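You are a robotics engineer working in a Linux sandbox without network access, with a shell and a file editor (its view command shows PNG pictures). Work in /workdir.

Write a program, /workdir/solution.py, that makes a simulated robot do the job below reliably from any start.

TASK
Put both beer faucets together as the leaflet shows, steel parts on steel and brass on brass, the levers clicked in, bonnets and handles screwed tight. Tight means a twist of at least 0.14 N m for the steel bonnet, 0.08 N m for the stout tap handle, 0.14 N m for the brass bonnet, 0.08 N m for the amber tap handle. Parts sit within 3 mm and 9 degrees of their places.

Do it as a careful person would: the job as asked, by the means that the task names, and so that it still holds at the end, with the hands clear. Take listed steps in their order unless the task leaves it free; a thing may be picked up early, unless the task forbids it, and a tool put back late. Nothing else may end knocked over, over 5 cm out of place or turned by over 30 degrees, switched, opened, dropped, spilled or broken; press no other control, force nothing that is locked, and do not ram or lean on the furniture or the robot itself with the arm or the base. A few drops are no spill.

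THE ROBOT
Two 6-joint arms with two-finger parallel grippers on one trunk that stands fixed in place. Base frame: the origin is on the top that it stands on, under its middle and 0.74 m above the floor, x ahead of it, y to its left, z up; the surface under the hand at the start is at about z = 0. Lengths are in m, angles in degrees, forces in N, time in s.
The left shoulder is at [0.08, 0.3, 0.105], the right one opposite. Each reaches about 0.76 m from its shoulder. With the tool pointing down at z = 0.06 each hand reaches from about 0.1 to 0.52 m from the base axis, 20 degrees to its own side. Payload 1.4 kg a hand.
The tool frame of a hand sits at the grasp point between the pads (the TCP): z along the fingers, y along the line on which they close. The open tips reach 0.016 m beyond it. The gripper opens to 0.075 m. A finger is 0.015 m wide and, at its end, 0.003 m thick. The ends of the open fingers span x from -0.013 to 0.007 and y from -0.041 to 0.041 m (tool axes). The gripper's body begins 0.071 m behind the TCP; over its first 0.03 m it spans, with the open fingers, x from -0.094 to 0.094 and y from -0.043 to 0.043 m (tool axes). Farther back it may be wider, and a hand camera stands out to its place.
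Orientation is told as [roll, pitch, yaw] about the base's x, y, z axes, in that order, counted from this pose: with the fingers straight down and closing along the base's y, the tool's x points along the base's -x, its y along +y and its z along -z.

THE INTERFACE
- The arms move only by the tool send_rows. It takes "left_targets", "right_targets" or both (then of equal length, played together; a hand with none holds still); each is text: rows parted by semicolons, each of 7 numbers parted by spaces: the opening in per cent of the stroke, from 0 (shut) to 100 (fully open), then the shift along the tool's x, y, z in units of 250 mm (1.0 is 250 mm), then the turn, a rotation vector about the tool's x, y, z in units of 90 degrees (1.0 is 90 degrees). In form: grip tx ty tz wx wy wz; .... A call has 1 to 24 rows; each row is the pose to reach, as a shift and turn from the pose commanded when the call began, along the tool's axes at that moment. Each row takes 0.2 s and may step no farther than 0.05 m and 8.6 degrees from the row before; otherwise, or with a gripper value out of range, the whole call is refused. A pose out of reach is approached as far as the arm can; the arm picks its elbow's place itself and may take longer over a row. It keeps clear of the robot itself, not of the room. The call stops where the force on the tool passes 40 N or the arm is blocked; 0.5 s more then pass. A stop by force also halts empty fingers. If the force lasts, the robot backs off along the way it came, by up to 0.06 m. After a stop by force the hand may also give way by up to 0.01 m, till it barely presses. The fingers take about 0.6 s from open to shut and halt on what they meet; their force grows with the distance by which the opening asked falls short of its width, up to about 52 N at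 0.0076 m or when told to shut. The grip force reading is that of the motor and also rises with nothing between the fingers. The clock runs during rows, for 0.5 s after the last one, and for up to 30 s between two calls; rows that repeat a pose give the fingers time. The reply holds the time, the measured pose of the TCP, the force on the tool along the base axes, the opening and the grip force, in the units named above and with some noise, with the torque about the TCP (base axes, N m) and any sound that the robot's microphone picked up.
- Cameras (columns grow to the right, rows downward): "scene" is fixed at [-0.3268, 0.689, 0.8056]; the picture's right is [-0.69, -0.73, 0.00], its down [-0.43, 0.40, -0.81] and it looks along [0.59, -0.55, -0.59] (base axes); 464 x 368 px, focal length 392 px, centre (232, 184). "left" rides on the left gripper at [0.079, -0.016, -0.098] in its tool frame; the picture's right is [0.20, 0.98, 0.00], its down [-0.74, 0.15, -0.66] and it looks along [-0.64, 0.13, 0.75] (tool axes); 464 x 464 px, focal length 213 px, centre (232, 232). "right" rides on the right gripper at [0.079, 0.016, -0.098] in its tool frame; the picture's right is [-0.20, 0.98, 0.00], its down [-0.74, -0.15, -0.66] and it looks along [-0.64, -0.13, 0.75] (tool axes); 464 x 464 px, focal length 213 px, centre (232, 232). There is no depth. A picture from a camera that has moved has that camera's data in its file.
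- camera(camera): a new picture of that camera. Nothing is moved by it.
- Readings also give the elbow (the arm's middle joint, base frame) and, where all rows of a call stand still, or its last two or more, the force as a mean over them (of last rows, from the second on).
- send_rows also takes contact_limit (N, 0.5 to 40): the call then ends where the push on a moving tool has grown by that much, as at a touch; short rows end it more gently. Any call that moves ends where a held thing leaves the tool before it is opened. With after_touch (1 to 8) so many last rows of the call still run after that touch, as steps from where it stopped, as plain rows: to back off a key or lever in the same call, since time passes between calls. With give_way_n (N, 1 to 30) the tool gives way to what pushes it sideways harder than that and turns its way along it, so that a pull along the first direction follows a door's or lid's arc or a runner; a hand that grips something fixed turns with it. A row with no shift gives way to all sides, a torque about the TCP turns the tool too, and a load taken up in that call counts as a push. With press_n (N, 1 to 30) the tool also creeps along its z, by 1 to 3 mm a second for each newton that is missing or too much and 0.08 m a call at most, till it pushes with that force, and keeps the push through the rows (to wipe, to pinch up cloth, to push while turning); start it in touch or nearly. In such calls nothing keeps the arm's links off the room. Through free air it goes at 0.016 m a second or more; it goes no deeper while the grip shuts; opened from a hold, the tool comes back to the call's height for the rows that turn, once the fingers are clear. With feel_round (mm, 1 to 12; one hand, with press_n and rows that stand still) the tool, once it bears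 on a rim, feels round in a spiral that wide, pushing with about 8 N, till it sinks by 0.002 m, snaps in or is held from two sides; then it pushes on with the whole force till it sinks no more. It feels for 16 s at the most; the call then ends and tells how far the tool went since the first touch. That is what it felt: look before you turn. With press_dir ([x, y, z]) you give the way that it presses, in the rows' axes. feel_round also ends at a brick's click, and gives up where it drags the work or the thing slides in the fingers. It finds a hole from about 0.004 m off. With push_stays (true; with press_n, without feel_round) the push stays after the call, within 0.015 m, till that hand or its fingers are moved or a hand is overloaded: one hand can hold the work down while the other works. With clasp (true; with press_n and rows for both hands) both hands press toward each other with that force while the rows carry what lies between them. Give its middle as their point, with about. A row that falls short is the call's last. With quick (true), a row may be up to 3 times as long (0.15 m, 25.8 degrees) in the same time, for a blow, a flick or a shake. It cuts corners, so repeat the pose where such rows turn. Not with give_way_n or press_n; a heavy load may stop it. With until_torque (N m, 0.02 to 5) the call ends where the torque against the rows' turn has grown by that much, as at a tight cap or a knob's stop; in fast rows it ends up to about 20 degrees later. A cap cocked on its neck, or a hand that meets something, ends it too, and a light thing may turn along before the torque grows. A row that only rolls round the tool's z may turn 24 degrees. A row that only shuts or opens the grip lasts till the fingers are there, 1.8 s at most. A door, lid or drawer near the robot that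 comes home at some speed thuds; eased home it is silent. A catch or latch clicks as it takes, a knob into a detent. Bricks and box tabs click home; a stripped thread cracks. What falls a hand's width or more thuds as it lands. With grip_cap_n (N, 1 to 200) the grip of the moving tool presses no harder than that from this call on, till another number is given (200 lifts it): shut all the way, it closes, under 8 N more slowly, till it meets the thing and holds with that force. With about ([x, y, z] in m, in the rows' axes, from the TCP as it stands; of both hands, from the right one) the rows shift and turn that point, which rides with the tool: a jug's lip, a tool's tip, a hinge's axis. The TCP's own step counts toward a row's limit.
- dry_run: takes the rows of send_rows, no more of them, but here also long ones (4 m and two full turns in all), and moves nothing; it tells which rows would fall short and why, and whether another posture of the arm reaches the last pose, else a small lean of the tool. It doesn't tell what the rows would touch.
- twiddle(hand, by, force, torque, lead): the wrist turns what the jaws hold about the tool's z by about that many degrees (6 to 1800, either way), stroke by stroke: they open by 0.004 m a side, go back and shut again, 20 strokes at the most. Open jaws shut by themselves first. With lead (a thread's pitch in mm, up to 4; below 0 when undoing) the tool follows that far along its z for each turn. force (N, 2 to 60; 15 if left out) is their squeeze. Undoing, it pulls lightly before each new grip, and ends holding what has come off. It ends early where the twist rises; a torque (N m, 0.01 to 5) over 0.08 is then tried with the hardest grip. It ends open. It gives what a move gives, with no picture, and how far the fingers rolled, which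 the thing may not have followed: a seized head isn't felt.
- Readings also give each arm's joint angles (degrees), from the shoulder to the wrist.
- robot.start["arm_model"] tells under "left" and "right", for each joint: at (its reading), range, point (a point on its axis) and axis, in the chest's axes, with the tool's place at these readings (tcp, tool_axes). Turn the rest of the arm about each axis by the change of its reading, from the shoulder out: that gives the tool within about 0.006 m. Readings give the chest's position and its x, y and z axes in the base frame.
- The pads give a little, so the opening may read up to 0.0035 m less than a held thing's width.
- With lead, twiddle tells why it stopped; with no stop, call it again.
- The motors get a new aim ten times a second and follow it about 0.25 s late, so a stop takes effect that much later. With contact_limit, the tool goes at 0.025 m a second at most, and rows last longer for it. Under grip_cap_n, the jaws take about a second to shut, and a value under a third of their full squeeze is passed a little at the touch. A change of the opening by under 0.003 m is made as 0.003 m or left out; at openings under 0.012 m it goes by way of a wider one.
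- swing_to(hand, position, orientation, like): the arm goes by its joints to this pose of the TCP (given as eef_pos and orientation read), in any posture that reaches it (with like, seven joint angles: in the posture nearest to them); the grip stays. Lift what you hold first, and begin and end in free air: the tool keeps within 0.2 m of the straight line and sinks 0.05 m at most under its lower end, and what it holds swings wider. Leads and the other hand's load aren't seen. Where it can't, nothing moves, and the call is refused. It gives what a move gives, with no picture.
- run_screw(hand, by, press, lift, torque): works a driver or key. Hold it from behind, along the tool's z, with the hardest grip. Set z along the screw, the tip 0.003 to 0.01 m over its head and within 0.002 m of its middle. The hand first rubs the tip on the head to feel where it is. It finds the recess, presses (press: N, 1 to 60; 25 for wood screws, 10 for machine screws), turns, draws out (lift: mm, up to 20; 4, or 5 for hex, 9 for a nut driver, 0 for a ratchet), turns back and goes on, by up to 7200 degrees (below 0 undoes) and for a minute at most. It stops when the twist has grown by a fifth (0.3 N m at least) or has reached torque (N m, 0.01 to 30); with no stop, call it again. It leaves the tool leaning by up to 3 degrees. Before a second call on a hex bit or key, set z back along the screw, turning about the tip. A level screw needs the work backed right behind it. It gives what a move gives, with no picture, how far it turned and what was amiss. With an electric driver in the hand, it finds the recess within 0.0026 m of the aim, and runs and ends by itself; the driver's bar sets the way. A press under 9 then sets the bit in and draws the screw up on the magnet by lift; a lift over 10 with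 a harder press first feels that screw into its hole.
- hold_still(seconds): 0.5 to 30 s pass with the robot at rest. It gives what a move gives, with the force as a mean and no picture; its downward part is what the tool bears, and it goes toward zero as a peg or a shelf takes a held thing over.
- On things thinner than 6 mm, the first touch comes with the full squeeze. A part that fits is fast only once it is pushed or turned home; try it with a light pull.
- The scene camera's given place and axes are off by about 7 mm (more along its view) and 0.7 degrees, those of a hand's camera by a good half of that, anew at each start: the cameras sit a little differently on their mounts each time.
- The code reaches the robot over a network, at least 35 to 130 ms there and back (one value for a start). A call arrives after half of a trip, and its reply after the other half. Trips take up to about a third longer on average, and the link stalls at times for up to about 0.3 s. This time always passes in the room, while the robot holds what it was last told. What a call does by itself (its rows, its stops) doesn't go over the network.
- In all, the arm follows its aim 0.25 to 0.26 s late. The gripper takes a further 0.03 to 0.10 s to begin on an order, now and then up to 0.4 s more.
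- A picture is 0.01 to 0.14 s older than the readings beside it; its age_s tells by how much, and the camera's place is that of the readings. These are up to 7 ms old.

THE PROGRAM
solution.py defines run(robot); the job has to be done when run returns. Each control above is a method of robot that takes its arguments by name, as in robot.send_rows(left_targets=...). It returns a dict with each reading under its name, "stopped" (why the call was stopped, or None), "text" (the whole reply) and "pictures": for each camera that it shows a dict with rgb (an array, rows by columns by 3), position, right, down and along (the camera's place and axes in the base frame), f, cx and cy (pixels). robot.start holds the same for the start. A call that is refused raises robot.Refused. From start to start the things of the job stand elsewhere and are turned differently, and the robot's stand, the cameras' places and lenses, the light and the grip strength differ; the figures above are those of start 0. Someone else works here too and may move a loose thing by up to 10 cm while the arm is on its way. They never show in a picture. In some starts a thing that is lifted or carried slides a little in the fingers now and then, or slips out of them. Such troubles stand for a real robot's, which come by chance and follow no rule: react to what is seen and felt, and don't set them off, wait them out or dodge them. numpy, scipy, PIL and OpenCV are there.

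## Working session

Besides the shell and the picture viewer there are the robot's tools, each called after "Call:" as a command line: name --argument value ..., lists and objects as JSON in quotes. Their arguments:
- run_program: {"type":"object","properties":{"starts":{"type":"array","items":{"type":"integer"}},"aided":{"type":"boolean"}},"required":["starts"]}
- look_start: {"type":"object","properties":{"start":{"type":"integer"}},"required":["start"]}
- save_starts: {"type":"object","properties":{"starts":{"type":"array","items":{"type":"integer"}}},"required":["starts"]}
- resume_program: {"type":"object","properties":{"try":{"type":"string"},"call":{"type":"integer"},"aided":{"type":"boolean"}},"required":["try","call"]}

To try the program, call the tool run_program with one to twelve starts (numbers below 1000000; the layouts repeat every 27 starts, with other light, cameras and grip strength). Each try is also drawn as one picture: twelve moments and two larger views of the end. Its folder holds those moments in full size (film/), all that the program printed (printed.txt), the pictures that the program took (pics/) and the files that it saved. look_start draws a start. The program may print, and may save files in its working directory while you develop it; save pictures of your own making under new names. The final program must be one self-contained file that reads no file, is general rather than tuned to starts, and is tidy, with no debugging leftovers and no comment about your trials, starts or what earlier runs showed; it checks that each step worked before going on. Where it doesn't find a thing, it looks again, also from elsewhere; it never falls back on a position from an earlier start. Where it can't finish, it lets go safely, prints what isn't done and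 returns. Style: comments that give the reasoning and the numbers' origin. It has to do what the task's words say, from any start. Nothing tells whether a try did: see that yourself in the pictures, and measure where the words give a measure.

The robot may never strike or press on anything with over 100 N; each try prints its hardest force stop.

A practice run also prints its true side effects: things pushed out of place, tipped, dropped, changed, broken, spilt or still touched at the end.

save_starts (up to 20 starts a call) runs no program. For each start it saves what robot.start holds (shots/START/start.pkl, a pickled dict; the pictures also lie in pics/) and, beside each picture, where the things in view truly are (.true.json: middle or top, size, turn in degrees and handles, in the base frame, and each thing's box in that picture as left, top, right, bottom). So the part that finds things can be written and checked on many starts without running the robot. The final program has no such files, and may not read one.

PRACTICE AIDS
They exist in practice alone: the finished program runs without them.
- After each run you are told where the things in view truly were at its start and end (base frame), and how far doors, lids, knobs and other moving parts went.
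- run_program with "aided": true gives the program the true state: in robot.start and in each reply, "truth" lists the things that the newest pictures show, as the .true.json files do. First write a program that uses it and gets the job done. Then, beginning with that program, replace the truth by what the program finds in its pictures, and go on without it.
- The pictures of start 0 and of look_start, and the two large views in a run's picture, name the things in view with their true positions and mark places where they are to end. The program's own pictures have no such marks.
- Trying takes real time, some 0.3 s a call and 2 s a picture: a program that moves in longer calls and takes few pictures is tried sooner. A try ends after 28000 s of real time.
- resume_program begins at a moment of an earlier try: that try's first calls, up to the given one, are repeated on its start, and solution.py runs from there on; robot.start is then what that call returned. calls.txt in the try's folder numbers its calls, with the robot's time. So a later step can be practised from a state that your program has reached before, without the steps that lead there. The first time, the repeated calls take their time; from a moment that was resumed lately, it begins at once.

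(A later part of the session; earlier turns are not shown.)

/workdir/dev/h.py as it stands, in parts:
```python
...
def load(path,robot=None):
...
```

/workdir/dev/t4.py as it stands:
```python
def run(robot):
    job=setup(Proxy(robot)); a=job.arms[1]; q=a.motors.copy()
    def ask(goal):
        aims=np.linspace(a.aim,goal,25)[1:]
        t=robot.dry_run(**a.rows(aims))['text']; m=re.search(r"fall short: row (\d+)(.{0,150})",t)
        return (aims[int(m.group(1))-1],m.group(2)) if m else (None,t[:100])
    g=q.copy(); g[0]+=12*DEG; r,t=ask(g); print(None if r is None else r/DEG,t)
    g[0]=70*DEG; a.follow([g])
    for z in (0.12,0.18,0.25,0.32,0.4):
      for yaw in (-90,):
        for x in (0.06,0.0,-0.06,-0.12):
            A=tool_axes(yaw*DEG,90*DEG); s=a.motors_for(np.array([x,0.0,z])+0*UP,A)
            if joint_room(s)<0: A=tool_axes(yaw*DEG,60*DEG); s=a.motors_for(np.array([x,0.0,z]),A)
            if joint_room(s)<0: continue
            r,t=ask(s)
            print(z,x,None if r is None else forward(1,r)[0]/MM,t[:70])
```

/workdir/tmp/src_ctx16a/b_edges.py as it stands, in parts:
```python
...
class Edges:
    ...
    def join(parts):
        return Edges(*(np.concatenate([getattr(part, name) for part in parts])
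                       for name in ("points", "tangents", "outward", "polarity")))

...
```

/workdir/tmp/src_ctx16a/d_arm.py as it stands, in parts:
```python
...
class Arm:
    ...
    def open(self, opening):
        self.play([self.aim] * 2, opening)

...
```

```bash
cd /workdir && cat src/d_arm.py
```

```text
# ======================================================================================
# One arm: its calibrated model, its moves and its camera
# ======================================================================================

STROKE = 0.075
ROW_SHIFT, ROW_TURN = 0.04, 8 * DEG  # a little under the interface's limits for one row

# What self-calibration estimates for each arm, and how large each error may be: the
# camera's mount (shift, turn), the joints' zeros, the foot (shift, tilt), the links' give.
MOUNT, ZEROS, FOOT_SHIFT, FOOT_TILT, GIVE = (slice(0, 6), slice(6, 12), slice(12, 15),
                                             slice(15, 17), slice(17, 23))
ERROR_SPREAD = np.r_[[4 * MM] * 3, [0.4 * DEG] * 3, [2.5 * DEG] * 6, [2.5 * MM] * 3,
                     [1 * DEG] * 2, [0.2] * 6]
# A link that its weight doesn't hold to one side trails its motor by this much. What then
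# remains unexplained in a single pose is JOINT_NOISE.
PLAY = np.array([0.115, 0.0, 0.0, 0.02, 0.01, 0.01]) * DEG
JOINT_NOISE = np.array([0.07, 0.025, 0.03, 0.035, 0.035, 0.025]) * DEG
# Friction holds a motor this far short of its aim.
FRICTION = np.array([0.25, 0.42, 0.42, 0.36, 0.38, 0.25]) * DEG
# A swing that dies away leaves each joint in the middle of its friction band.
DITHER = np.outer([1, -1, 0.9, -0.8, 0.7, -0.6, 0.4, 0], [0.7, 1, -1, 1, -1, 0.7]) * 0.55 * DEG
STIFFNESS = np.array([80.0, 80.0, 80.0, 10.0, 10.0, 10.0])  # N m per radian behind the aim
TORQUE_NOISE = np.array([0.25, 0.35, 0.35, 0.03, 0.03, 0.02])  # N m, from sticking and slipping
NO_LOAD = np.zeros((0, 4))


class Trouble(Exception):
    """A step went wrong; the caller may try again another way."""


class OutOfReach(Trouble):
    """The arm can't take a pose, or the robot won't let it."""


class Blocked(Trouble):
    """The robot ended a move because the hand didn't follow."""


def true_pose(side, motors, errors, trail=0.0):
    """Where the tool truly is at these motor angles."""
    q = motors + errors[ZEROS] + sag(side, motors) * (1 + errors[GIVE]) + trail
    tcp, axes = forward(side, q)
    tilt, foot = from_rotvec(np.r_[errors[FOOT_TILT], 0]), arm_foot(side) * [1, 1, 0]
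    return (tcp - foot) @ tilt.T + foot + errors[FOOT_SHIFT], tilt @ axes


def true_camera(side, motors, errors, trail=0.0):
    tcp, axes = true_pose(side, motors, errors, trail)
    place, turned = camera_mount(side, errors[MOUNT])
    return tcp + axes @ place, axes @ turned


class Arm:
    def __init__(self, robot, side):
        self.robot, self.side = robot, side
        self.name = "left" if side > 0 else "right"
        self.errors = np.zeros(len(ERROR_SPREAD))
        self.trail = np.zeros(6)
        self.motors = None
        self.read(robot.start)
        self.aim = self.motors.copy()
        self.adrift = False  # whether the robot's own aim may differ from that one
        self.opening = STROKE
        self.refused = np.zeros((0, 6))  # postures in which the robot would meet itself
        self.load = NO_LOAD  # balls that cover a held thing, in the tool frame
        self.heard = []

    def read(self, reply):
        told = Rotation.from_euler("xyz", reply[self.name + "_orientation"], degrees=True)
        motors = inverse(self.side, np.array(reply[self.name + "_eef_pos"], float),
                         told.as_matrix() @ FINGERS_DOWN)
        if not np.isfinite(motors).all():
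            motors = np.delete(reply[self.name + "_joint angles"], 2) * DEG
        if self.motors is not None:
            self.trail = np.clip(self.trail - (motors - self.motors), -PLAY, PLAY)
        self.motors, self.reply = motors, reply
        self.width = reply[self.name + "_grip_width"]
        self.force = np.array(reply[self.name + "_wrist_force"], float)

    def pose(self):
        return true_pose(self.side, self.motors, self.errors, self.trail)

    def motors_for(self, tcp, axes):
        """Motor angles that truly bring the tool to these poses; NaN where out of reach."""
        tilt = from_rotvec(np.r_[self.errors[FOOT_TILT], 0])
        foot = arm_foot(self.side) * [1, 1, 0]
        q = inverse(self.side, (tcp - foot - self.errors[FOOT_SHIFT]) @ tilt + foot, tilt.T @ axes)
        q = q - self.errors[ZEROS]
        return q - sag(self.side, q - sag(self.side, q)) * (1 + self.errors[GIVE])

    def rows(self, aims, opening):
        origin, origin_axes = forward(self.side, self.aim)
        tcps, axes = forward(self.side, aims)
        turns = to_rotvec(origin_axes.T @ axes)
        for k in range(1, len(turns)):
            if np.linalg.norm(turns[k] - turns[k - 1]) > np.pi:  # go on past half a turn
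                turns[k] -= 2 * np.pi * unit(turns[k])
        rows = np.c_[np.full(len(aims), 100 * np.clip(opening / STROKE, 0, 1)),
                     (tcps - origin) @ origin_axes / 0.25, turns / (np.pi / 2)]
        return {self.name + "_targets": "; ".join(" ".join(f"{value:.6f}" for value in row)
                                                  for row in rows)}

    def balks_at(self, path):
        """The first posture on this path that the robot would refuse to take, or None."""
        knots = np.r_[[self.aim], path]
        lengths = np.r_[0, np.cumsum(abs(np.diff(knots, axis=0)).max(1) + 1e-6)]
        count = int(np.clip(lengths[-1] / (6 * DEG), 1, 24 - len(path)))
        stops = np.union1d(np.linspace(0, lengths[-1], count + 1), lengths)[1:]
        aims = np.stack([np.interp(stops, lengths, joint) for joint in knots.T], 1)
        try:
            rows = self.rows(aims, self.opening)
            row = re.search(r"fall short: row (\d+)", self.robot.dry_run(**rows)["text"])
        except self.robot.Refused:
            return None  # too long to be tried at once; the move itself will tell
        return aims[int(row.group(1)) - 1] if row else None

    def spaced(self, path, pace):
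        """Motor angles through this path, in rows no longer than `pace` times the limit."""
        knots = np.r_[[self.aim], np.atleast_2d(path)]
        tcps, axes = forward(self.side, np.linspace(knots[:-1], knots[1:], 21))
        turns = to_rotvec((axes[:-1].swapaxes(-1, -2) @ axes[1:]).reshape(-1, 3, 3))
        strides = np.maximum(np.linalg.norm(turns, axis=-1).reshape(20, -1) / ROW_TURN,
                             np.linalg.norm(np.diff(tcps, axis=0), axis=-1) / ROW_SHIFT)
        return np.concatenate([np.linspace(start, end, int(20 * stride / pace) + 2)[1:]
                               for start, end, stride in zip(knots, knots[1:], strides.max(0))])

    def play(self, path, opening=None, pace=1.0, **options):
        """Moves the motors' aim through these angles. Gives the reason for a stop, or None."""
        aims = self.spaced(path, pace)
        if opening is not None:
            self.opening = opening
        for first in range(0, len(aims), 24):
            batch = aims[first:first + 24]
            try:
                reply = self.robot.send_rows(**self.rows(batch, self.opening), **options)
            except self.robot.Refused as refusal:
                raise Trouble(f"a move was refused ({refusal})") from refusal
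            for aim in batch:
                # Follow each motor through its friction to know on which side the play lies.
                motors = np.clip(self.motors, aim - FRICTION, aim + FRICTION)
                self.trail = np.clip(self.trail - (motors - self.motors), -PLAY, PLAY)
                self.motors = motors
            self.read(reply)
            self.heard.append(str(reply.get("heard", "")))
            fell_short = next((key for key in reply if "out of reach" in key), None)
            if reply["stopped"] or fell_short:
                self.aim, self.adrift = self.motors.copy(), True
                return reply["stopped"] or fell_short
            self.aim = batch[-1].copy()
        return None

    def pushing(self, motors, force):
        """Aims that make the fingertips push with this force (a vector) at these motor angles."""
        tcps, axes = forward(self.side, motors[..., None, :] + 1e-6 * np.eye(7, 6, -1))
        work = ((tcps + 0.015 * axes[..., 2]) * force[..., None, :]).sum(-1)
        return motors + (work[..., 1:] - work[..., :1]) / 1e-6 / STIFFNESS

    def trace(self, tcps, axes, force=0 * UP):
        """Moves through close poses, each motor's aim leading by as much as friction holds it."""
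        path = self.motors_for(tcps, axes)
        lead = FRICTION * np.clip(np.diff(np.r_[[self.motors], path], axis=0) / (0.04 * DEG), -1, 1)
        aims = self.pushing(path, force) + lead
        if joint_room(aims).min() < 0:
            raise OutOfReach(f"a pose is out of the {self.name} hand's reach")
        stop = self.play(aims)
        if stop:
            kind = Blocked if "blocked" in stop else Trouble
            raise (OutOfReach if "out of reach" in stop else kind)(
                f"the {self.name} hand was stopped: {stop}")

    def glide(self, tcp, axes, step=4 * MM):
        """Moves along a straight line, by `step` (and 0.6 degrees for each mm of it) a row."""
        start, start_axes = true_pose(self.side, self.motors, self.errors)
        spin = to_rotvec(axes @ start_axes.T)
        length = max(np.linalg.norm(tcp - start), np.linalg.norm(spin) / DEG / 0.6 * MM)
        count = int(length / step) + 1
        share = np.arange(1, count + 1)[:, None] / count
        self.trace(start + share * (tcp - start), from_rotvec(share * spin) @ start_axes)

    def shift(self, way):
        tcp, axes = self.pose()
        self.glide(tcp + way, axes)

    def rise(self):
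        """Lifts the fingertips past the cards' tops, leaning no more than the reach asks.

        Once above the faucets they also draw back, out from under a card that may overhang them.
        """
        tcp, axes = self.pose()
        outward = unit((tcp - arm_foot(self.side)) * [1, 1, 0])
        leaning = from_rotvec(np.arange(0, 70, 2)[:, None] * DEG * np.cross(outward, UP)) @ axes
        path = [self.aim]
        for height in np.arange(tcp[2] + 0.02, CARD_HEIGHT + 0.05, 0.02):
            back = 0.06 * np.clip((height - 0.15) / 0.03, 0, 1) * outward
            postures = self.motors_for(np.r_[tcp[:2], height] - back, leaning)
            path += list(postures[joint_room(postures) > 3 * DEG][:1])
        self.play(path)

    def settle(self, tcp, axes, point, tolerance):
        """Shakes the joints loose till a point of the tool frame is where this pose puts it."""
        goal, bias = self.motors_for(tcp, axes), np.zeros(6)
        for attempt in range(6):
            now, now_axes = self.pose()
            if np.linalg.norm((now - tcp + (now_axes - axes) @ point) * [1, 1, 0.5]) < tolerance:
                break
            if attempt:
                bias -= 0.5 * (self.motors - goal)
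            self.play(goal + bias + DITHER * (-1)**attempt)

    def find_aim(self):
        """Lets the free arm come to rest on the robot's aim, if a stop has left that unknown."""
        if self.adrift:
            rests, self.adrift = [], False
            for swing in (DITHER, -DITHER):
                self.play(self.aim + swing)
                rests.append(self.motors)
            self.aim = np.mean(rests, 0)

    def twist(self, pivot, facing):
        """The hand's clockwise twist (N m) about the upright through a pivot, friction included.

        The joints' torques are split into forces through the pivot, a moment that tips the hand
        toward its facing, and the twist. Nothing tips it much sideways.
        """
        tcps, axes = true_pose(self.side, self.motors + 1e-6 * np.eye(7, 6, -1), self.errors)
        shifts = tcps[1:] + axes[1:] @ ((pivot - tcps[0]) @ axes[0]) - pivot
        spins = to_rotvec(axes[1:] @ axes[0].T) @ turn(2, facing)
        slopes = np.c_[shifts, spins] / 1e-6 / TORQUE_NOISE[:, None]
        torques = STIFFNESS * (self.aim - self.motors) / TORQUE_NOISE
        spread = np.array([20, 20, 20, 0.03, 1, 1])
        return -np.linalg.solve(slopes.T @ slopes + np.diag(spread**-2), slopes.T @ torques)[5]

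    def lean_on(self, force):
        """Builds up a push on what the hand holds or touches."""
        self.play(np.linspace(self.aim, self.pushing(self.motors, force), 7)[1:])

    def relax(self):
        """Takes the push off whatever the hand touches, so that it won't jump when let go."""
        self.play([self.motors] * 2, pace=0.5)

    def open(self, opening):
        self.play([self.aim] * 2, opening)

    def shut(self, force):
        self.play([self.aim] * 2, 0.0, grip_cap_n=force)

    def look(self):
        """A new picture of the hand camera, posed by the calibrated model."""
        return self.posed(self.robot.camera(camera=self.name)["pictures"][self.name])

    def posed(self, picture):
        view = View(picture)
        view.side, view.motors, view.trail = self.side, self.motors.copy(), self.trail.copy()
        view.opening = self.width
        return self.repose(view)

    def repose(self, view):
        view.place, view.axes = true_camera(self.side, view.motors, self.errors, view.trail)
        view.blocked = gripper_mask(view, camera_mount(self.side, self.errors[MOUNT]), view.opening)
        return view


# ======================================================================================
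# The room: what stands where, and paths that keep clear of it
# ======================================================================================

LITTER = 30 * MM  # nothing loose is higher than a lying handle (28 mm)


class Room:
    def __init__(self, arms):
        self.arms = arms
        self.solids = {"robot": robot_solids()}
        self.random = np.random.default_rng(0)

    def distance(self, points, ignore=(), beyond=0.05):
        """Distance of points from the nearest solid; exact only up to `beyond`."""
        flat = points.reshape(-1, 3)
        nearest = np.full(len(flat), beyond + 0.1)
        for name, solids in self.solids.items():
            for solid in solids if name not in ignore else ():
                extent = (abs(solid.axes) @ solid.half[[0, -2, -1]]) + solid.pad + beyond
                near = np.flatnonzero(abs(flat[:, 0] - solid.middle[0]) < extent[0])
                near = near[(abs(flat[near, 1:] - solid.middle[1:]) < extent[1:]).all(1)]
                nearest[near] = np.minimum(nearest[near], solid.distance(flat[near]))
        return nearest.reshape(points.shape[:-1])

    def balls(self, arm, motors, opening, load):
        hand = np.concatenate([hand_balls(arm.side, opening), load])
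        tcp, axes = true_pose(arm.side, motors, arm.errors)
        links, radii = link_balls(arm.side, motors)
        places = tcp[..., None, :] + hand[:, :3] @ axes.swapaxes(-1, -2)
        return np.concatenate([links, places], -2), np.r_[radii, hand[:, 3]]

    def clearance(self, arm, motors, opening=None, load=None, ignore=(), working=False):
        """The least gap between the arm, with what it holds, and all else, for each posture.

        On its way the arm keeps above whatever may lie about. While `working` its fingertips
        may reach the table, and the other arm is taken to be out of the way.
        """
        motors = np.atleast_2d(motors)
        gaps = np.full(len(motors), -1.0)
        usable = joint_room(motors) > 0.7 * DEG
        if not usable.any():
            return gaps
        opening = max(arm.opening, arm.width) if opening is None else opening
        places, radii = self.balls(arm, motors[usable], opening, arm.load if load is None else load)
        # The upper arm stands on its foot, so it counts only as an obstacle for the hand.
        upper, lower, hand = slice(0, 4), slice(4, None), slice(8, None)
        floor = np.where(radii < 5 * MM, -5 * MM, 0) if working else np.full(len(radii), LITTER)
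        gap = np.minimum(self.distance(places[:, lower], ignore, 0.09),
                         places[:, lower, 2] - floor[lower])
        own = np.linalg.norm(places[:, hand, None] - places[:, None, upper], axis=-1)
        gap = np.minimum((gap - radii[lower]).min(1),
                         (own - radii[hand, None] - radii[upper]).min((1, 2)))
        guard = guard_gap(arm.side, motors[usable], opening)
        gap = np.minimum(gap, (guard + 4 * MM) / 3 if working else guard + 8 * MM)
        for posture in arm.refused:
            unlike = np.linalg.norm(motors[usable] - posture, axis=1)
            gap = np.minimum(gap, 0.25 * (unlike - 5 * DEG))
        other = self.arms[-arm.side]
        theirs, their_radii = self.balls(other, other.motors, max(other.opening, other.width),
                                         other.load)
        if working:
            theirs, their_radii = theirs[:1], their_radii[:1]
        squares = ((places**2).sum(-1)[..., None] + (theirs**2).sum(-1) - 2 * places @ theirs.T)
        apart = (np.sqrt(np.maximum(squares, 0)) - their_radii).min(-1) - radii
        # The robot keeps its arms apart by itself, and would cut a move short to do so.
        gaps[usable] = np.minimum(gap, apart.min(1) - 0.015)
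        return gaps

    def route(self, arm, goal, margin=0.015):
        """Way points in motor angles from the arm's place to the goal (RRT-Connect)."""
        ends = np.clip([arm.aim, goal], JOINT_MIN + 1 * DEG, JOINT_MAX - 1 * DEG)
        # An end that lies close to something may be left no closer than it is.
        end_gaps = np.minimum(self.clearance(arm, ends), margin) - 1.5 * MM

        def free(a, b):
            steps = np.linspace(a, b, int(abs(b - a).max() / (1.5 * DEG)) + 2)
            away = abs(steps[:, None] - ends).max(-1)
            needed = np.minimum(end_gaps + 0.05 * np.maximum(away - 2 * DEG, 0), margin).min(1)
            return all((self.clearance(arm, steps[k::4]) >= needed[k::4]).all()
                       for k in (2, 0, 1, 3) if k < len(steps))

        if free(*ends):
            return [goal]
        trees = [([end], [None]) for end in ends]
        low = np.maximum(np.minimum(ends.min(0), [-20 * DEG] * 6) - 25 * DEG, JOINT_MIN)
        high = np.minimum(ends.max(0) + 25 * DEG, JOINT_MAX)
        low[2:5] = np.maximum(ends.min(0)[2:5] - 45 * DEG, JOINT_MIN[2:5])
        for attempt in range(1500):
            target = self.random.uniform(low, high)
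            reached = []
            for nodes, parents in trees if attempt % 2 else trees[::-1]:
                nearest = int(np.linalg.norm(np.array(nodes) - target, axis=1).argmin())
                if not reached:
                    way = target - nodes[nearest]
                    stride = self.random.uniform(5, 30) * DEG
                    target = nodes[nearest] + way * min(1, stride / abs(way).max())
                if not free(nodes[nearest], target):
                    break
                nodes.append(target)
                parents.append(nearest)
                reached.append(target)
            if len(reached) == 2:
                break
        else:
            raise Trouble("no free way for the arm")
        halves = []
        for nodes, parents in trees:
            at, half = len(nodes) - 1, []
            while at is not None:
                half.append(nodes[at])
                at = parents[at]
            halves.append(half)
        path, short = halves[0][::-1] + halves[1][1:], []
        while len(path) > 1:
            skip = next(k for k in range(len(path) - 1, 0, -1) if k == 1 or free(path[0], path[k]))
            path = path[skip:]
            short.append(path[0])
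        return short

    def travel(self, arm, goal):
        """Moves to the goal. The robot keeps more room to itself than the balls do, so ask it."""
        try:
            for _ in range(8):
                path = self.route(arm, goal)
                refused = arm.balks_at(path)
                if refused is None:
                    break
                if abs(refused - goal).max() < 4 * DEG:
                    raise Trouble("the arm would meet the robot there")
                arm.refused = np.r_[arm.refused, [refused]]
            else:
                raise Trouble("no way past the robot itself")
        finally:
            arm.refused = arm.refused[:0]
        stop = arm.play(path + [goal])
        if stop:
            raise Trouble(f"the {arm.name} arm was stopped on its way: {stop}")
        arm.find_aim()

    def viewpoints(self, arm, target, distances, slants, count=4000, margin=0.02, spot=(232, 125)):
        """Free postures from which the hand camera has the target near a pixel clear of the jaws.

        `slants` bound the ray's angle from straight down. Gives motor angles and camera places.
        """
        facing = self.random.uniform(-np.pi, np.pi, count)
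        slant = self.random.uniform(*slants, count)
        rays = heading(facing) * np.sin(slant)[:, None] - UP * np.cos(slant)[:, None]
        eyes = target - rays * self.random.uniform(*distances, (count, 1))
        place, turned = camera_mount(arm.side, arm.errors[MOUNT])
        in_tool = axes_about(turned @ [(spot[0] - 232) / 213, (spot[1] - 232) / 213, 1])
        spin = self.random.uniform(-np.pi, np.pi, count)
        axes = turn(2, facing) @ turn(1, np.pi - slant) @ turn(2, spin) @ in_tool.T
        motors = arm.motors_for(eyes - axes @ place, axes)
        sway = abs(motors[:, 4] - np.pi / 2)
        keep = np.flatnonzero((joint_room(motors) > 4 * DEG) & (sway < 1.15))[:300]
        keep = keep[self.clearance(arm, motors[keep]) > margin]
        return motors[keep], eyes[keep]

    def in_sight(self, arm, motors, eyes, target, ignore=()):
        """Whether neither a solid nor the arm itself stands between each eye and the target."""
        rays = eyes[:, None] + np.linspace(0.1, 0.93, 16)[:, None] * (target - eyes)[:, None]
        places, radii = link_balls(arm.side, motors)
        own = np.linalg.norm(rays[:, :, None] - places[:, None, :8], axis=-1) - radii[:8]
        return (self.distance(rays, ignore).min(1) > 2 * MM) & (own.min((1, 2)) > 0)

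    def visit(self, arm, postures, merit):
        """Goes to the best of these postures that can be reached; tells whether there was one."""
        for k in np.argsort(-merit)[:4]:
            try:
                self.travel(arm, postures[k])
                return True
            except Trouble:
                continue
        return False

    def park(self, arm, inward=-10 * DEG):
        """Holds the hand close to its own shoulder, higher than anything on the table."""
        goal = np.r_[inward, np.array([-16, 73, 83, 90, 0]) * DEG]
        if abs(arm.motors - goal).max() > 3 * DEG:
            self.travel(arm, goal)
```

```bash
cd /workdir && python3 - <<'E'
import glob,json,re,cv2,numpy as np
R='runs/089_start84'
calls=[l.strip() for l in open(R+'/calls.txt')]
fs=sorted(glob.glob(R+'/pics/*.png'),key=lambda f:int(re.findall(r'(\d+)_',f.split('/')[-1])[0]))
cams=[c for c in calls if 'camera' in c]
fs2=[f for f in fs if not f.split('/')[-1].startswith('000')]
print(len(cams),len(fs2))
sel=[(c,f) for c,f in zip(cams[::-1],fs2[::-1]) if 1980<float(c.split()[1])<2112][::-1]
ims=[]
for c,f in sel[:9]:
    im=cv2.imread(f); cv2.putText(im,c+' '+f.split('/')[-1],(5,15),0,.5,(0,0,255),1); ims.append(im)
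    print(c,f,json.load(open(f.replace('.png','.json')))['position'])
while len(ims)%3: ims.append(0*ims[0])
cv2.imwrite('tmp/m.png',np.vstack([np.hstack(ims[i:i+3]) for i in range(0,len(ims),3)]))
print('\n'.join(calls[1325:1385]))
E
```

```text
213 213
1333 2029.9 s camera runs/089_start84/pics/1401_left.png [0.2352, 0.1037, 0.1074]
1336 2034.0 s camera runs/089_start84/pics/1404_left.png [0.3071, 0.2303, 0.1064]
1342 2041.0 s camera runs/089_start84/pics/1410_left.png [0.2225, 0.0738, 0.1245]
1363 2071.8 s camera runs/089_start84/pics/1431_left.png [0.1308, 0.1751, 0.13]
1366 2075.4 s camera runs/089_start84/pics/1434_left.png [0.1778, 0.2737, 0.1192]
1372 2080.7 s camera runs/089_start84/pics/1440_left.png [0.1671, 0.1783, 0.1858]
1381 2096.0 s camera runs/089_start84/pics/1449_left.png [0.1663, 0.1774, 0.1817]
1389 2110.2 s camera runs/089_start84/pics/1457_left.png [0.1342, 0.0842, 0.2027]
1390 2110.3 s camera runs/089_start84/pics/1458_right.png [0.1299, -0.1585, 0.234]
1326 2018.5 s send_rows
1327 2019.8 s send_rows
1328 2021.6 s send_rows
1329 2023.9 s dry_run
1330 2026.7 s send_rows
1331 2026.9 s dry_run
1332 2029.7 s send_rows
1333 2029.9 s camera
1334 2030.1 s dry_run
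1335 2033.9 s send_rows
1336 2034.0 s camera
1337 2036.0 s send_rows
1338 2036.1 s dry_run
1339 2036.3 s dry_run
1340 2040.7 s send_rows
1341 2040.9 s dry_run
1342 2041.0 s camera
1343 2042.9 s send_rows
1344 2045.5 s send_rows
1345 2046.6 s send_rows
1346 2048.8 s send_rows
1347 2051.0 s send_rows
1348 2053.3 s send_rows
1349 2055.0 s send_rows
1350 2056.4 s send_rows
1351 2058.6 s send_rows
1352 2059.6 s dry_run
1353 2059.7 s dry_run
1354 2061.4 s send_rows
1355 2061.5 s dry_run
1356 2063.5 s send_rows
1357 2064.9 s send_rows
1358 2065.9 s send_rows
1359 2067.2 s send_rows
1360 2069.4 s send_rows
1361 2070.4 s dry_run
1362 2071.7 s send_rows
1363 2071.8 s camera
1364 2072.0 s dry_run
1365 2075.2 s send_rows
1366 2075.4 s camera
1367 2077.0 s send_rows
1368 2077.1 s dry_run
1369 2077.3 s dry_run
1370 2080.5 s send_rows
1371 2080.6 s dry_run
1372 2080.7 s camera
1373 2082.7 s send_rows
1374 2085.3 s send_rows
1375 2086.4 s send_rows
1376 2088.7 s send_rows
1377 2090.9 s send_rows
1378 2092.1 s send_rows
1379 2093.6 s send_rows
1380 2095.9 s send_rows
1381 2096.0 s camera
1382 2096.2 s dry_run
1383 2096.4 s dry_run
1384 2101.8 s send_rows
1385 2106.1 s send_rows
```

View /workdir/tmp/m.png

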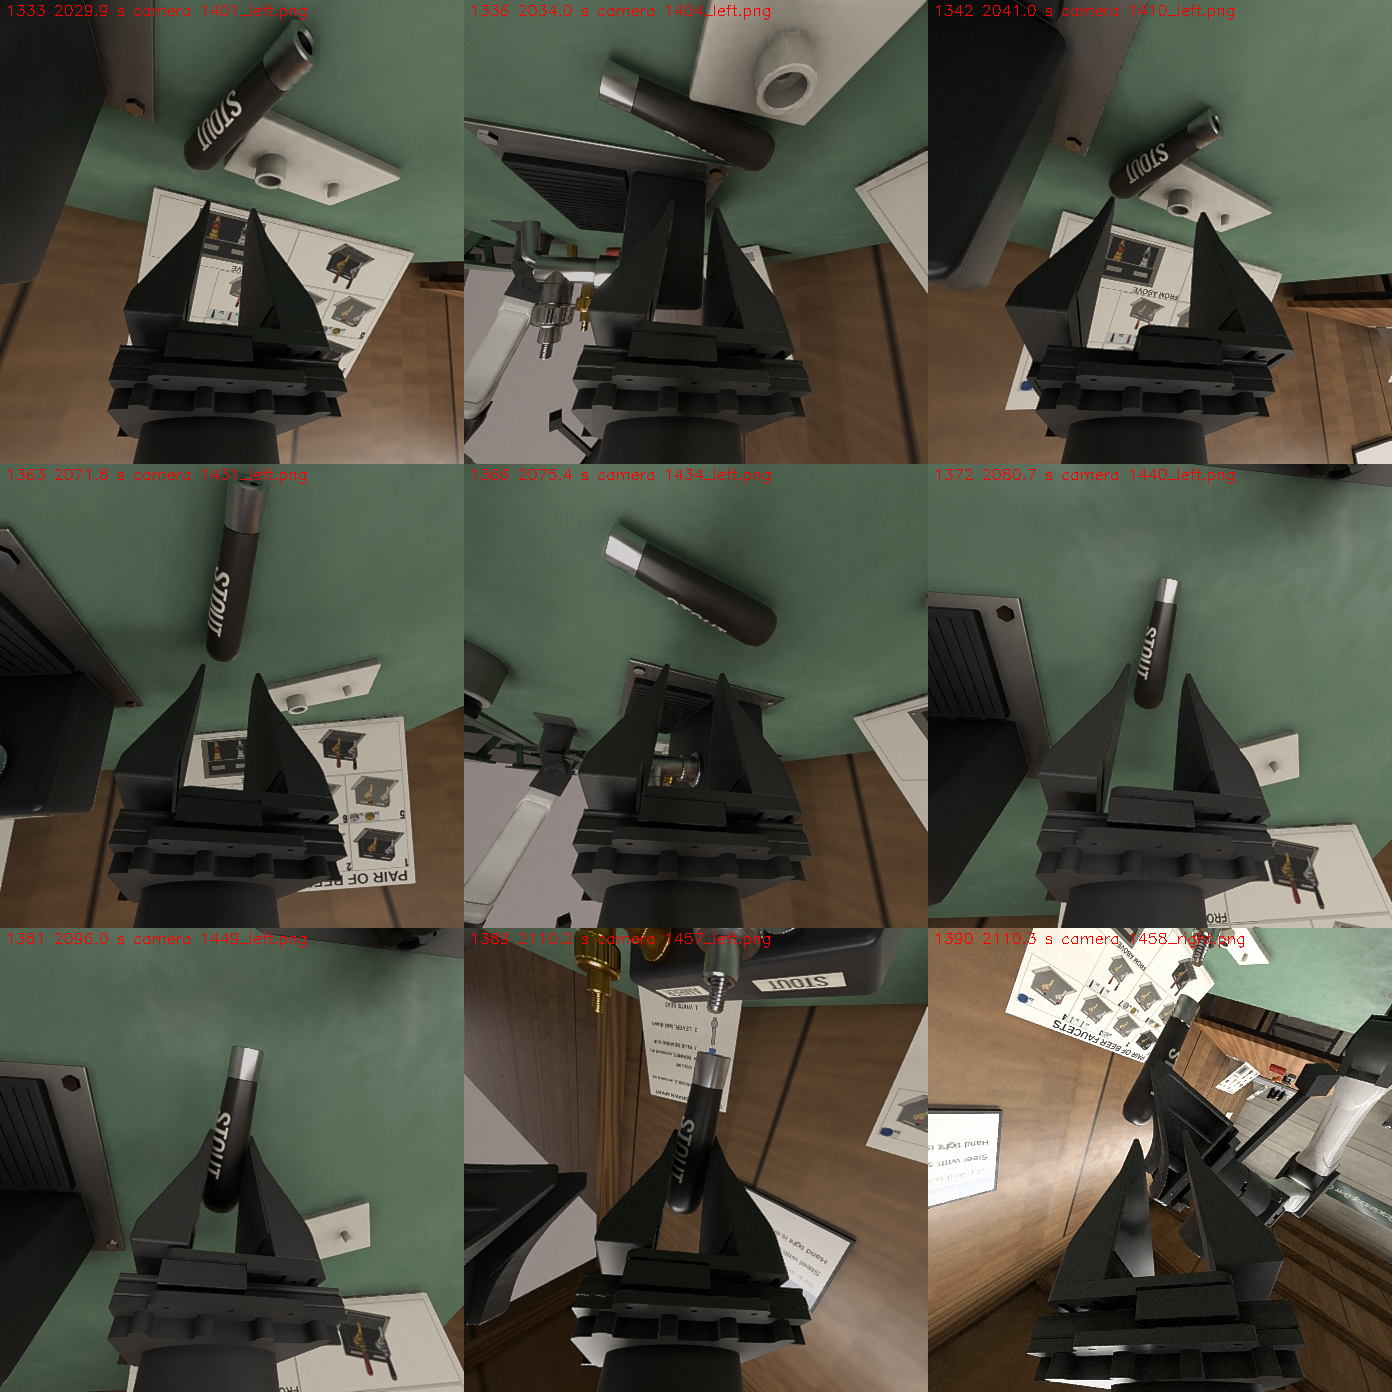

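```bash
cd /workdir && grep -n -B14 -A22 "MISHAP 378" runs/088_start81/log.txt | cut -c1-170; grep -c aside runs/088_*/log.txt; grep -h aside runs/088_*/log.txt; cat tmp/t4.py
```

```text
111-sink [0. 0.] [-1.23 -1.17 -8.66]
112-lodge 4 [ -2.13  -0.1  -17.91]
113-lodge 6 [ -1.91  -1.09 -19.03]
114-push 8 [ -0.4   -0.81 -17.4 ] 
115-push 12 [ -0.65  -1.   -18.44] 
116-push 15 [ -0.84  -2.59 -26.89] snap
117-CK 3 353
118-===== 3 lever brass call 353 t 576.4
119-brass lever left lean -115 merit 0.60 aside
120-refit brass lever [-0.08 -1.39 -0.68] [0.84 0.91]
121-refit brass lever [0.25 1.09 0.59] [0.84 0.91 0.86]
122-felt -0.0 seen 1.3
123-refit brass lever [-0.08 -0.02  0.45] [0.84 0.9  0.87]
124-reached [ 0.02  0.56 -0.45] False False
125:MISHAP 378 the brass lever wasn't in the jaws (13.4 mm) | take < fetch < place < fit 
126-refit brass bonnet [-0.05 -0.58 -0.79] [0.93 0.93 0.78 0.82]
127-find brass lever 0.80 [298.66 247.4    9.3 ] [-0.04 -1.   -0.08]
128-brass lever left lean 115 merit 0.67 aside
129-refit brass lever [-0.3   0.18  0.03] [0.94 0.87]
130-refit brass lever [1.19 0.78 0.29] [0.94 0.86 0.88]
131-felt -0.3 seen 0.3
132-refit brass lever [ 0.   -0.03  0.21] [0.94 0.86 0.88]
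133-reached [ 0.51  0.31 -0.35] False False
134-hold [0.32 0.   0.36] [0.48]
135-brass lever left lean 81 merit 0.91 
136-refit brass lever [ 0.25 -2.67 -0.62] [0.81 0.71]
137-refit brass lever [ 0.2  -0.04  0.24] [0.8  0.71 0.83]
138-felt -0.5 seen -0.5
139-refit brass lever [-0.   -0.   -0.03] [0.8  0.71 0.84]
140-reached [-0.17  0.33  1.09] False False
141-hold [0.15 0.   1.03] [0.73]
142-sink [0. 0.] [ 0.16  0.54 -9.96]
143-lodge 4 [ -0.77  -0.31 -15.62]
144-lodge 6 [ -0.68   0.52 -16.15]
145-lodge 8 [ -2.04  -0.19 -17.48]
146-push 8 [  0.92   0.65 -17.3 ] 
147-push 12 [  0.91   0.65 -18.49] 
runs/088_start62/log.txt:5
runs/088_start75/log.txt:7
runs/088_start80/log.txt:2
runs/088_start81/log.txt:3
steel lever right lean -64 merit 0.62 aside
brass lever left lean -64 merit 0.99 aside
first cup left lean -17 merit 0.36 aside
stout handle left lean -77 merit 0.83 aside
amber handle right lean -64 merit 1.00 aside
second seat left lean -6 merit 0.55 aside
second seat left lean -22 merit 0.42 aside
steel lever right lean 102 merit 0.21 aside
brass lever left lean 102 merit 0.81 aside
brass bonnet left lean -12 merit 0.11 aside
steel collar left lean -27 merit 0.01 aside
stout handle left lean -90 merit 0.62 aside
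steel lever left lean -102 merit 0.19 aside
brass lever left lean 90 merit -0.33 aside
brass lever left lean -115 merit 0.60 aside
brass lever left lean 115 merit 0.67 aside
brass bonnet left lean 0 merit 0.46 aside
exec(open('dev/lib.py').read())
for run in sys.argv[1:]:
    job,n,truth=load(f'runs/{run}/ck0.pkl'); sc=job.scene; pl=job.planner; print(run)
    for p in sc.loose_parts():
        f=job.faucets[1 if p.name.split()[0] in('brass','amber') else 0]
        a=pl.picks(p,sc.arms.values(),f); b=pl.picks(p,sc.arms.values()); o=[q.name for q in sc.loose_parts()]; c=b or pl.picks(p,sc.arms.values(),ignore=o); d=c or pl.picks(p,sc.arms.values(),ignore=o+['cards'])
        sh=lambda L:f"{L[0].arm.name} lean {L[0].hold.lean/DEG:.0f} bank {L[0].hold.bank/DEG:.0f} merit {L[0].merit:.2f} ({len(L)})" if L else '-'
        print(f'  {p.name:14s}',p.middle()/MM,'| on:',sh(a),'| aside:',sh(b),'' if b else '| alone: '+sh(c),'' if c else '| no cards: '+sh(d))
```

```bash
cd /workdir && cat > dev/mo.py <<'E'
import glob,json,re,cv2,numpy as np,sys
R='runs/'+sys.argv[1]; t0,t1=float(sys.argv[2]),float(sys.argv[3]); z=float(sys.argv[4]) if len(sys.argv)>4 else .55
calls=[l.strip() for l in open(R+'/calls.txt')]
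fs=sorted(glob.glob(R+'/pics/*.png'),key=lambda f:int(re.findall(r'(\d+)_',f.split('/')[-1])[0]))
cams=[c for c in calls if 'camera' in c]
fs2=[f for f in fs if not f.split('/')[-1].startswith('000')]
sel=[(c,f) for c,f in zip(cams[::-1],fs2[::-1]) if t0<float(c.split()[1])<t1][::-1]
ims=[]; n=int(1400/(464*z)); print(len(sel))
for c,f in sel[:n*n]:
    im=cv2.resize(cv2.resize(cv2.imread(f),(464,464))[:340],None,fx=z,fy=z,interpolation=cv2.INTER_AREA); cv2.putText(im,' '.join(c.split()[:2])+f[-9:-4],(3,12),0,.42,(0,0,255),1); ims.append(im)
while len(ims)%n: ims.append(0*ims[0])
cv2.imwrite('tmp/m.png',np.vstack([np.hstack(ims[i:i+n]) for i in range(0,len(ims),n)]))
E
python3 dev/mo.py 089_start82 480 900
```

```text
74
```

View /workdir/tmp/m.png

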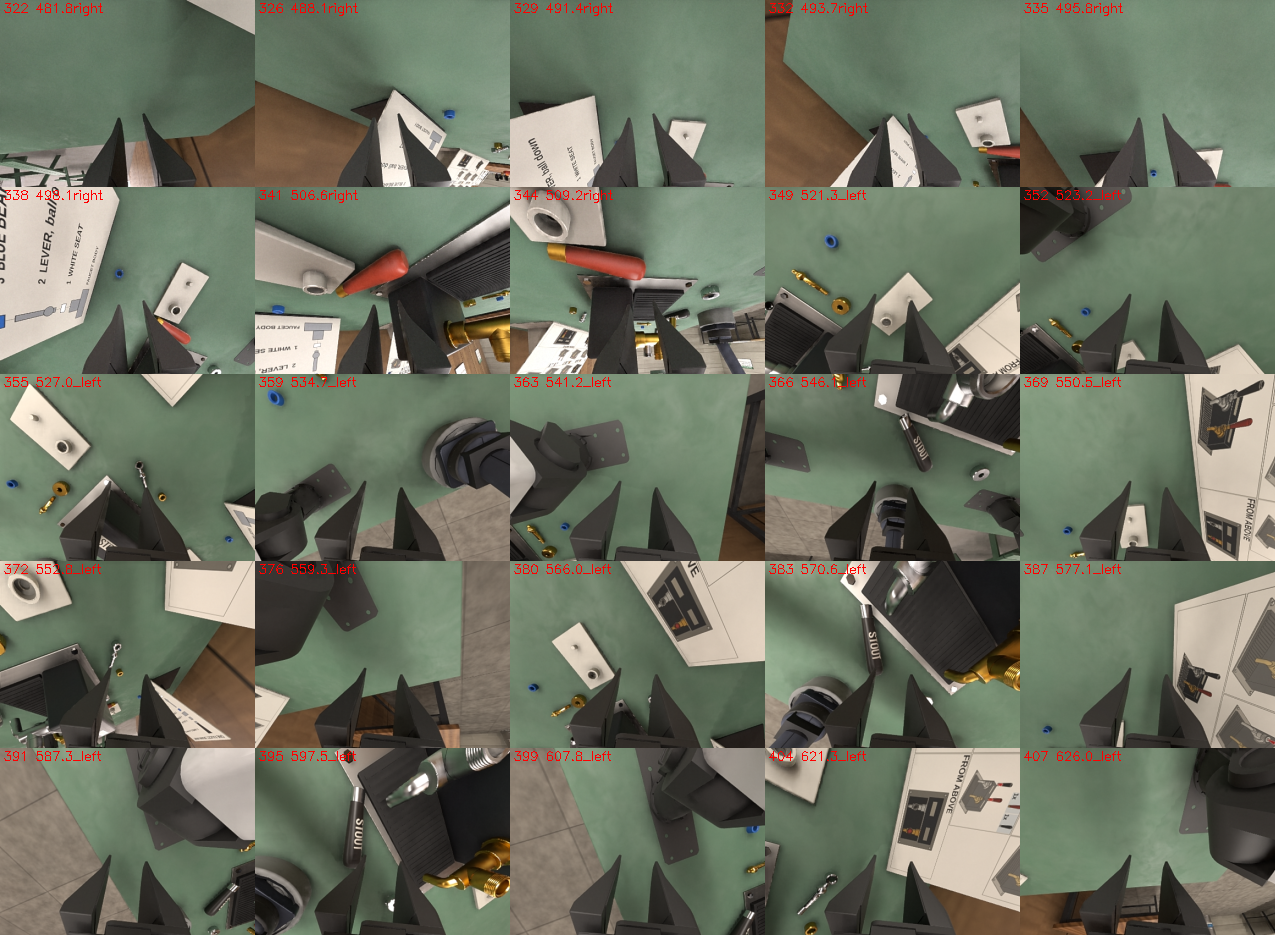

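```bash
cd /workdir && python3 dev/mo.py 089_start82 370 470 .75
```

```text
13
```

View /workdir/tmp/m.png

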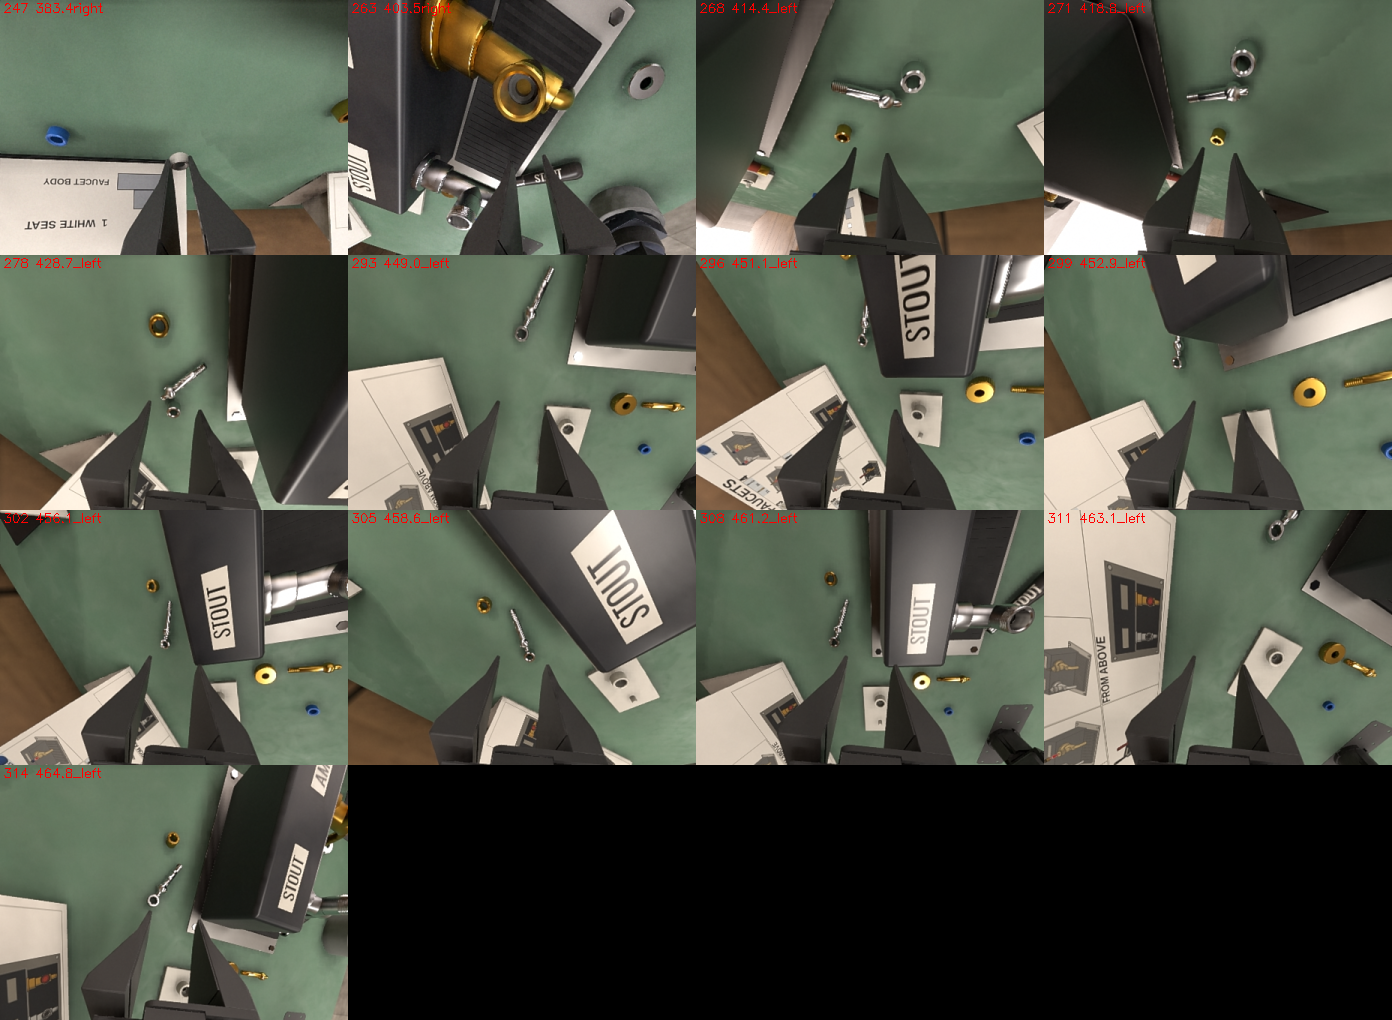

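```bash
cd /workdir && for r in 083_start24 083_start51; do echo == $r; grep -E "MISHAP|aside|MISSING|find .*seat" runs/$r/log.txt | cut -c1-150; done; python3 dev/mo.py 089_start78 200 560 .43
```

```text
== 083_start24
find first seat 0.83 [179.07 137.88   0.47] [0. 0. 1.]
find second seat 0.66 [396.37 361.15   1.09] [ 0. -0.  1.]
steel lever left lean -102 merit 0.68 aside
brass lever left lean 115 merit 0.14 aside
brass collar left lean -22 merit 0.16 aside
== 083_start51
find first seat 0.79 [179.06 137.06   2.47] [-0. -0.  1.]
find second seat 0.68 [396.92 361.43   1.65] [0. 0. 1.]
MISHAP 308 the right hand was stopped: stopped in row 4 (right hand): the held thing left the tool; the commanded pose is now the measured one | trace
MISHAP 308 the steel lever slipped out | check_grip < get_free < recover 
brass lever left lean 102 merit 0.09 aside
brass collar left lean -22 merit 0.18 aside
MISHAP 1046 the left hand was stopped: stopped in row 6 (left hand): the held thing left the tool; the commanded pose is now the measured one | trace 
MISHAP 1046 the stout handle slipped out | check_grip < get_free < recover 
57
```

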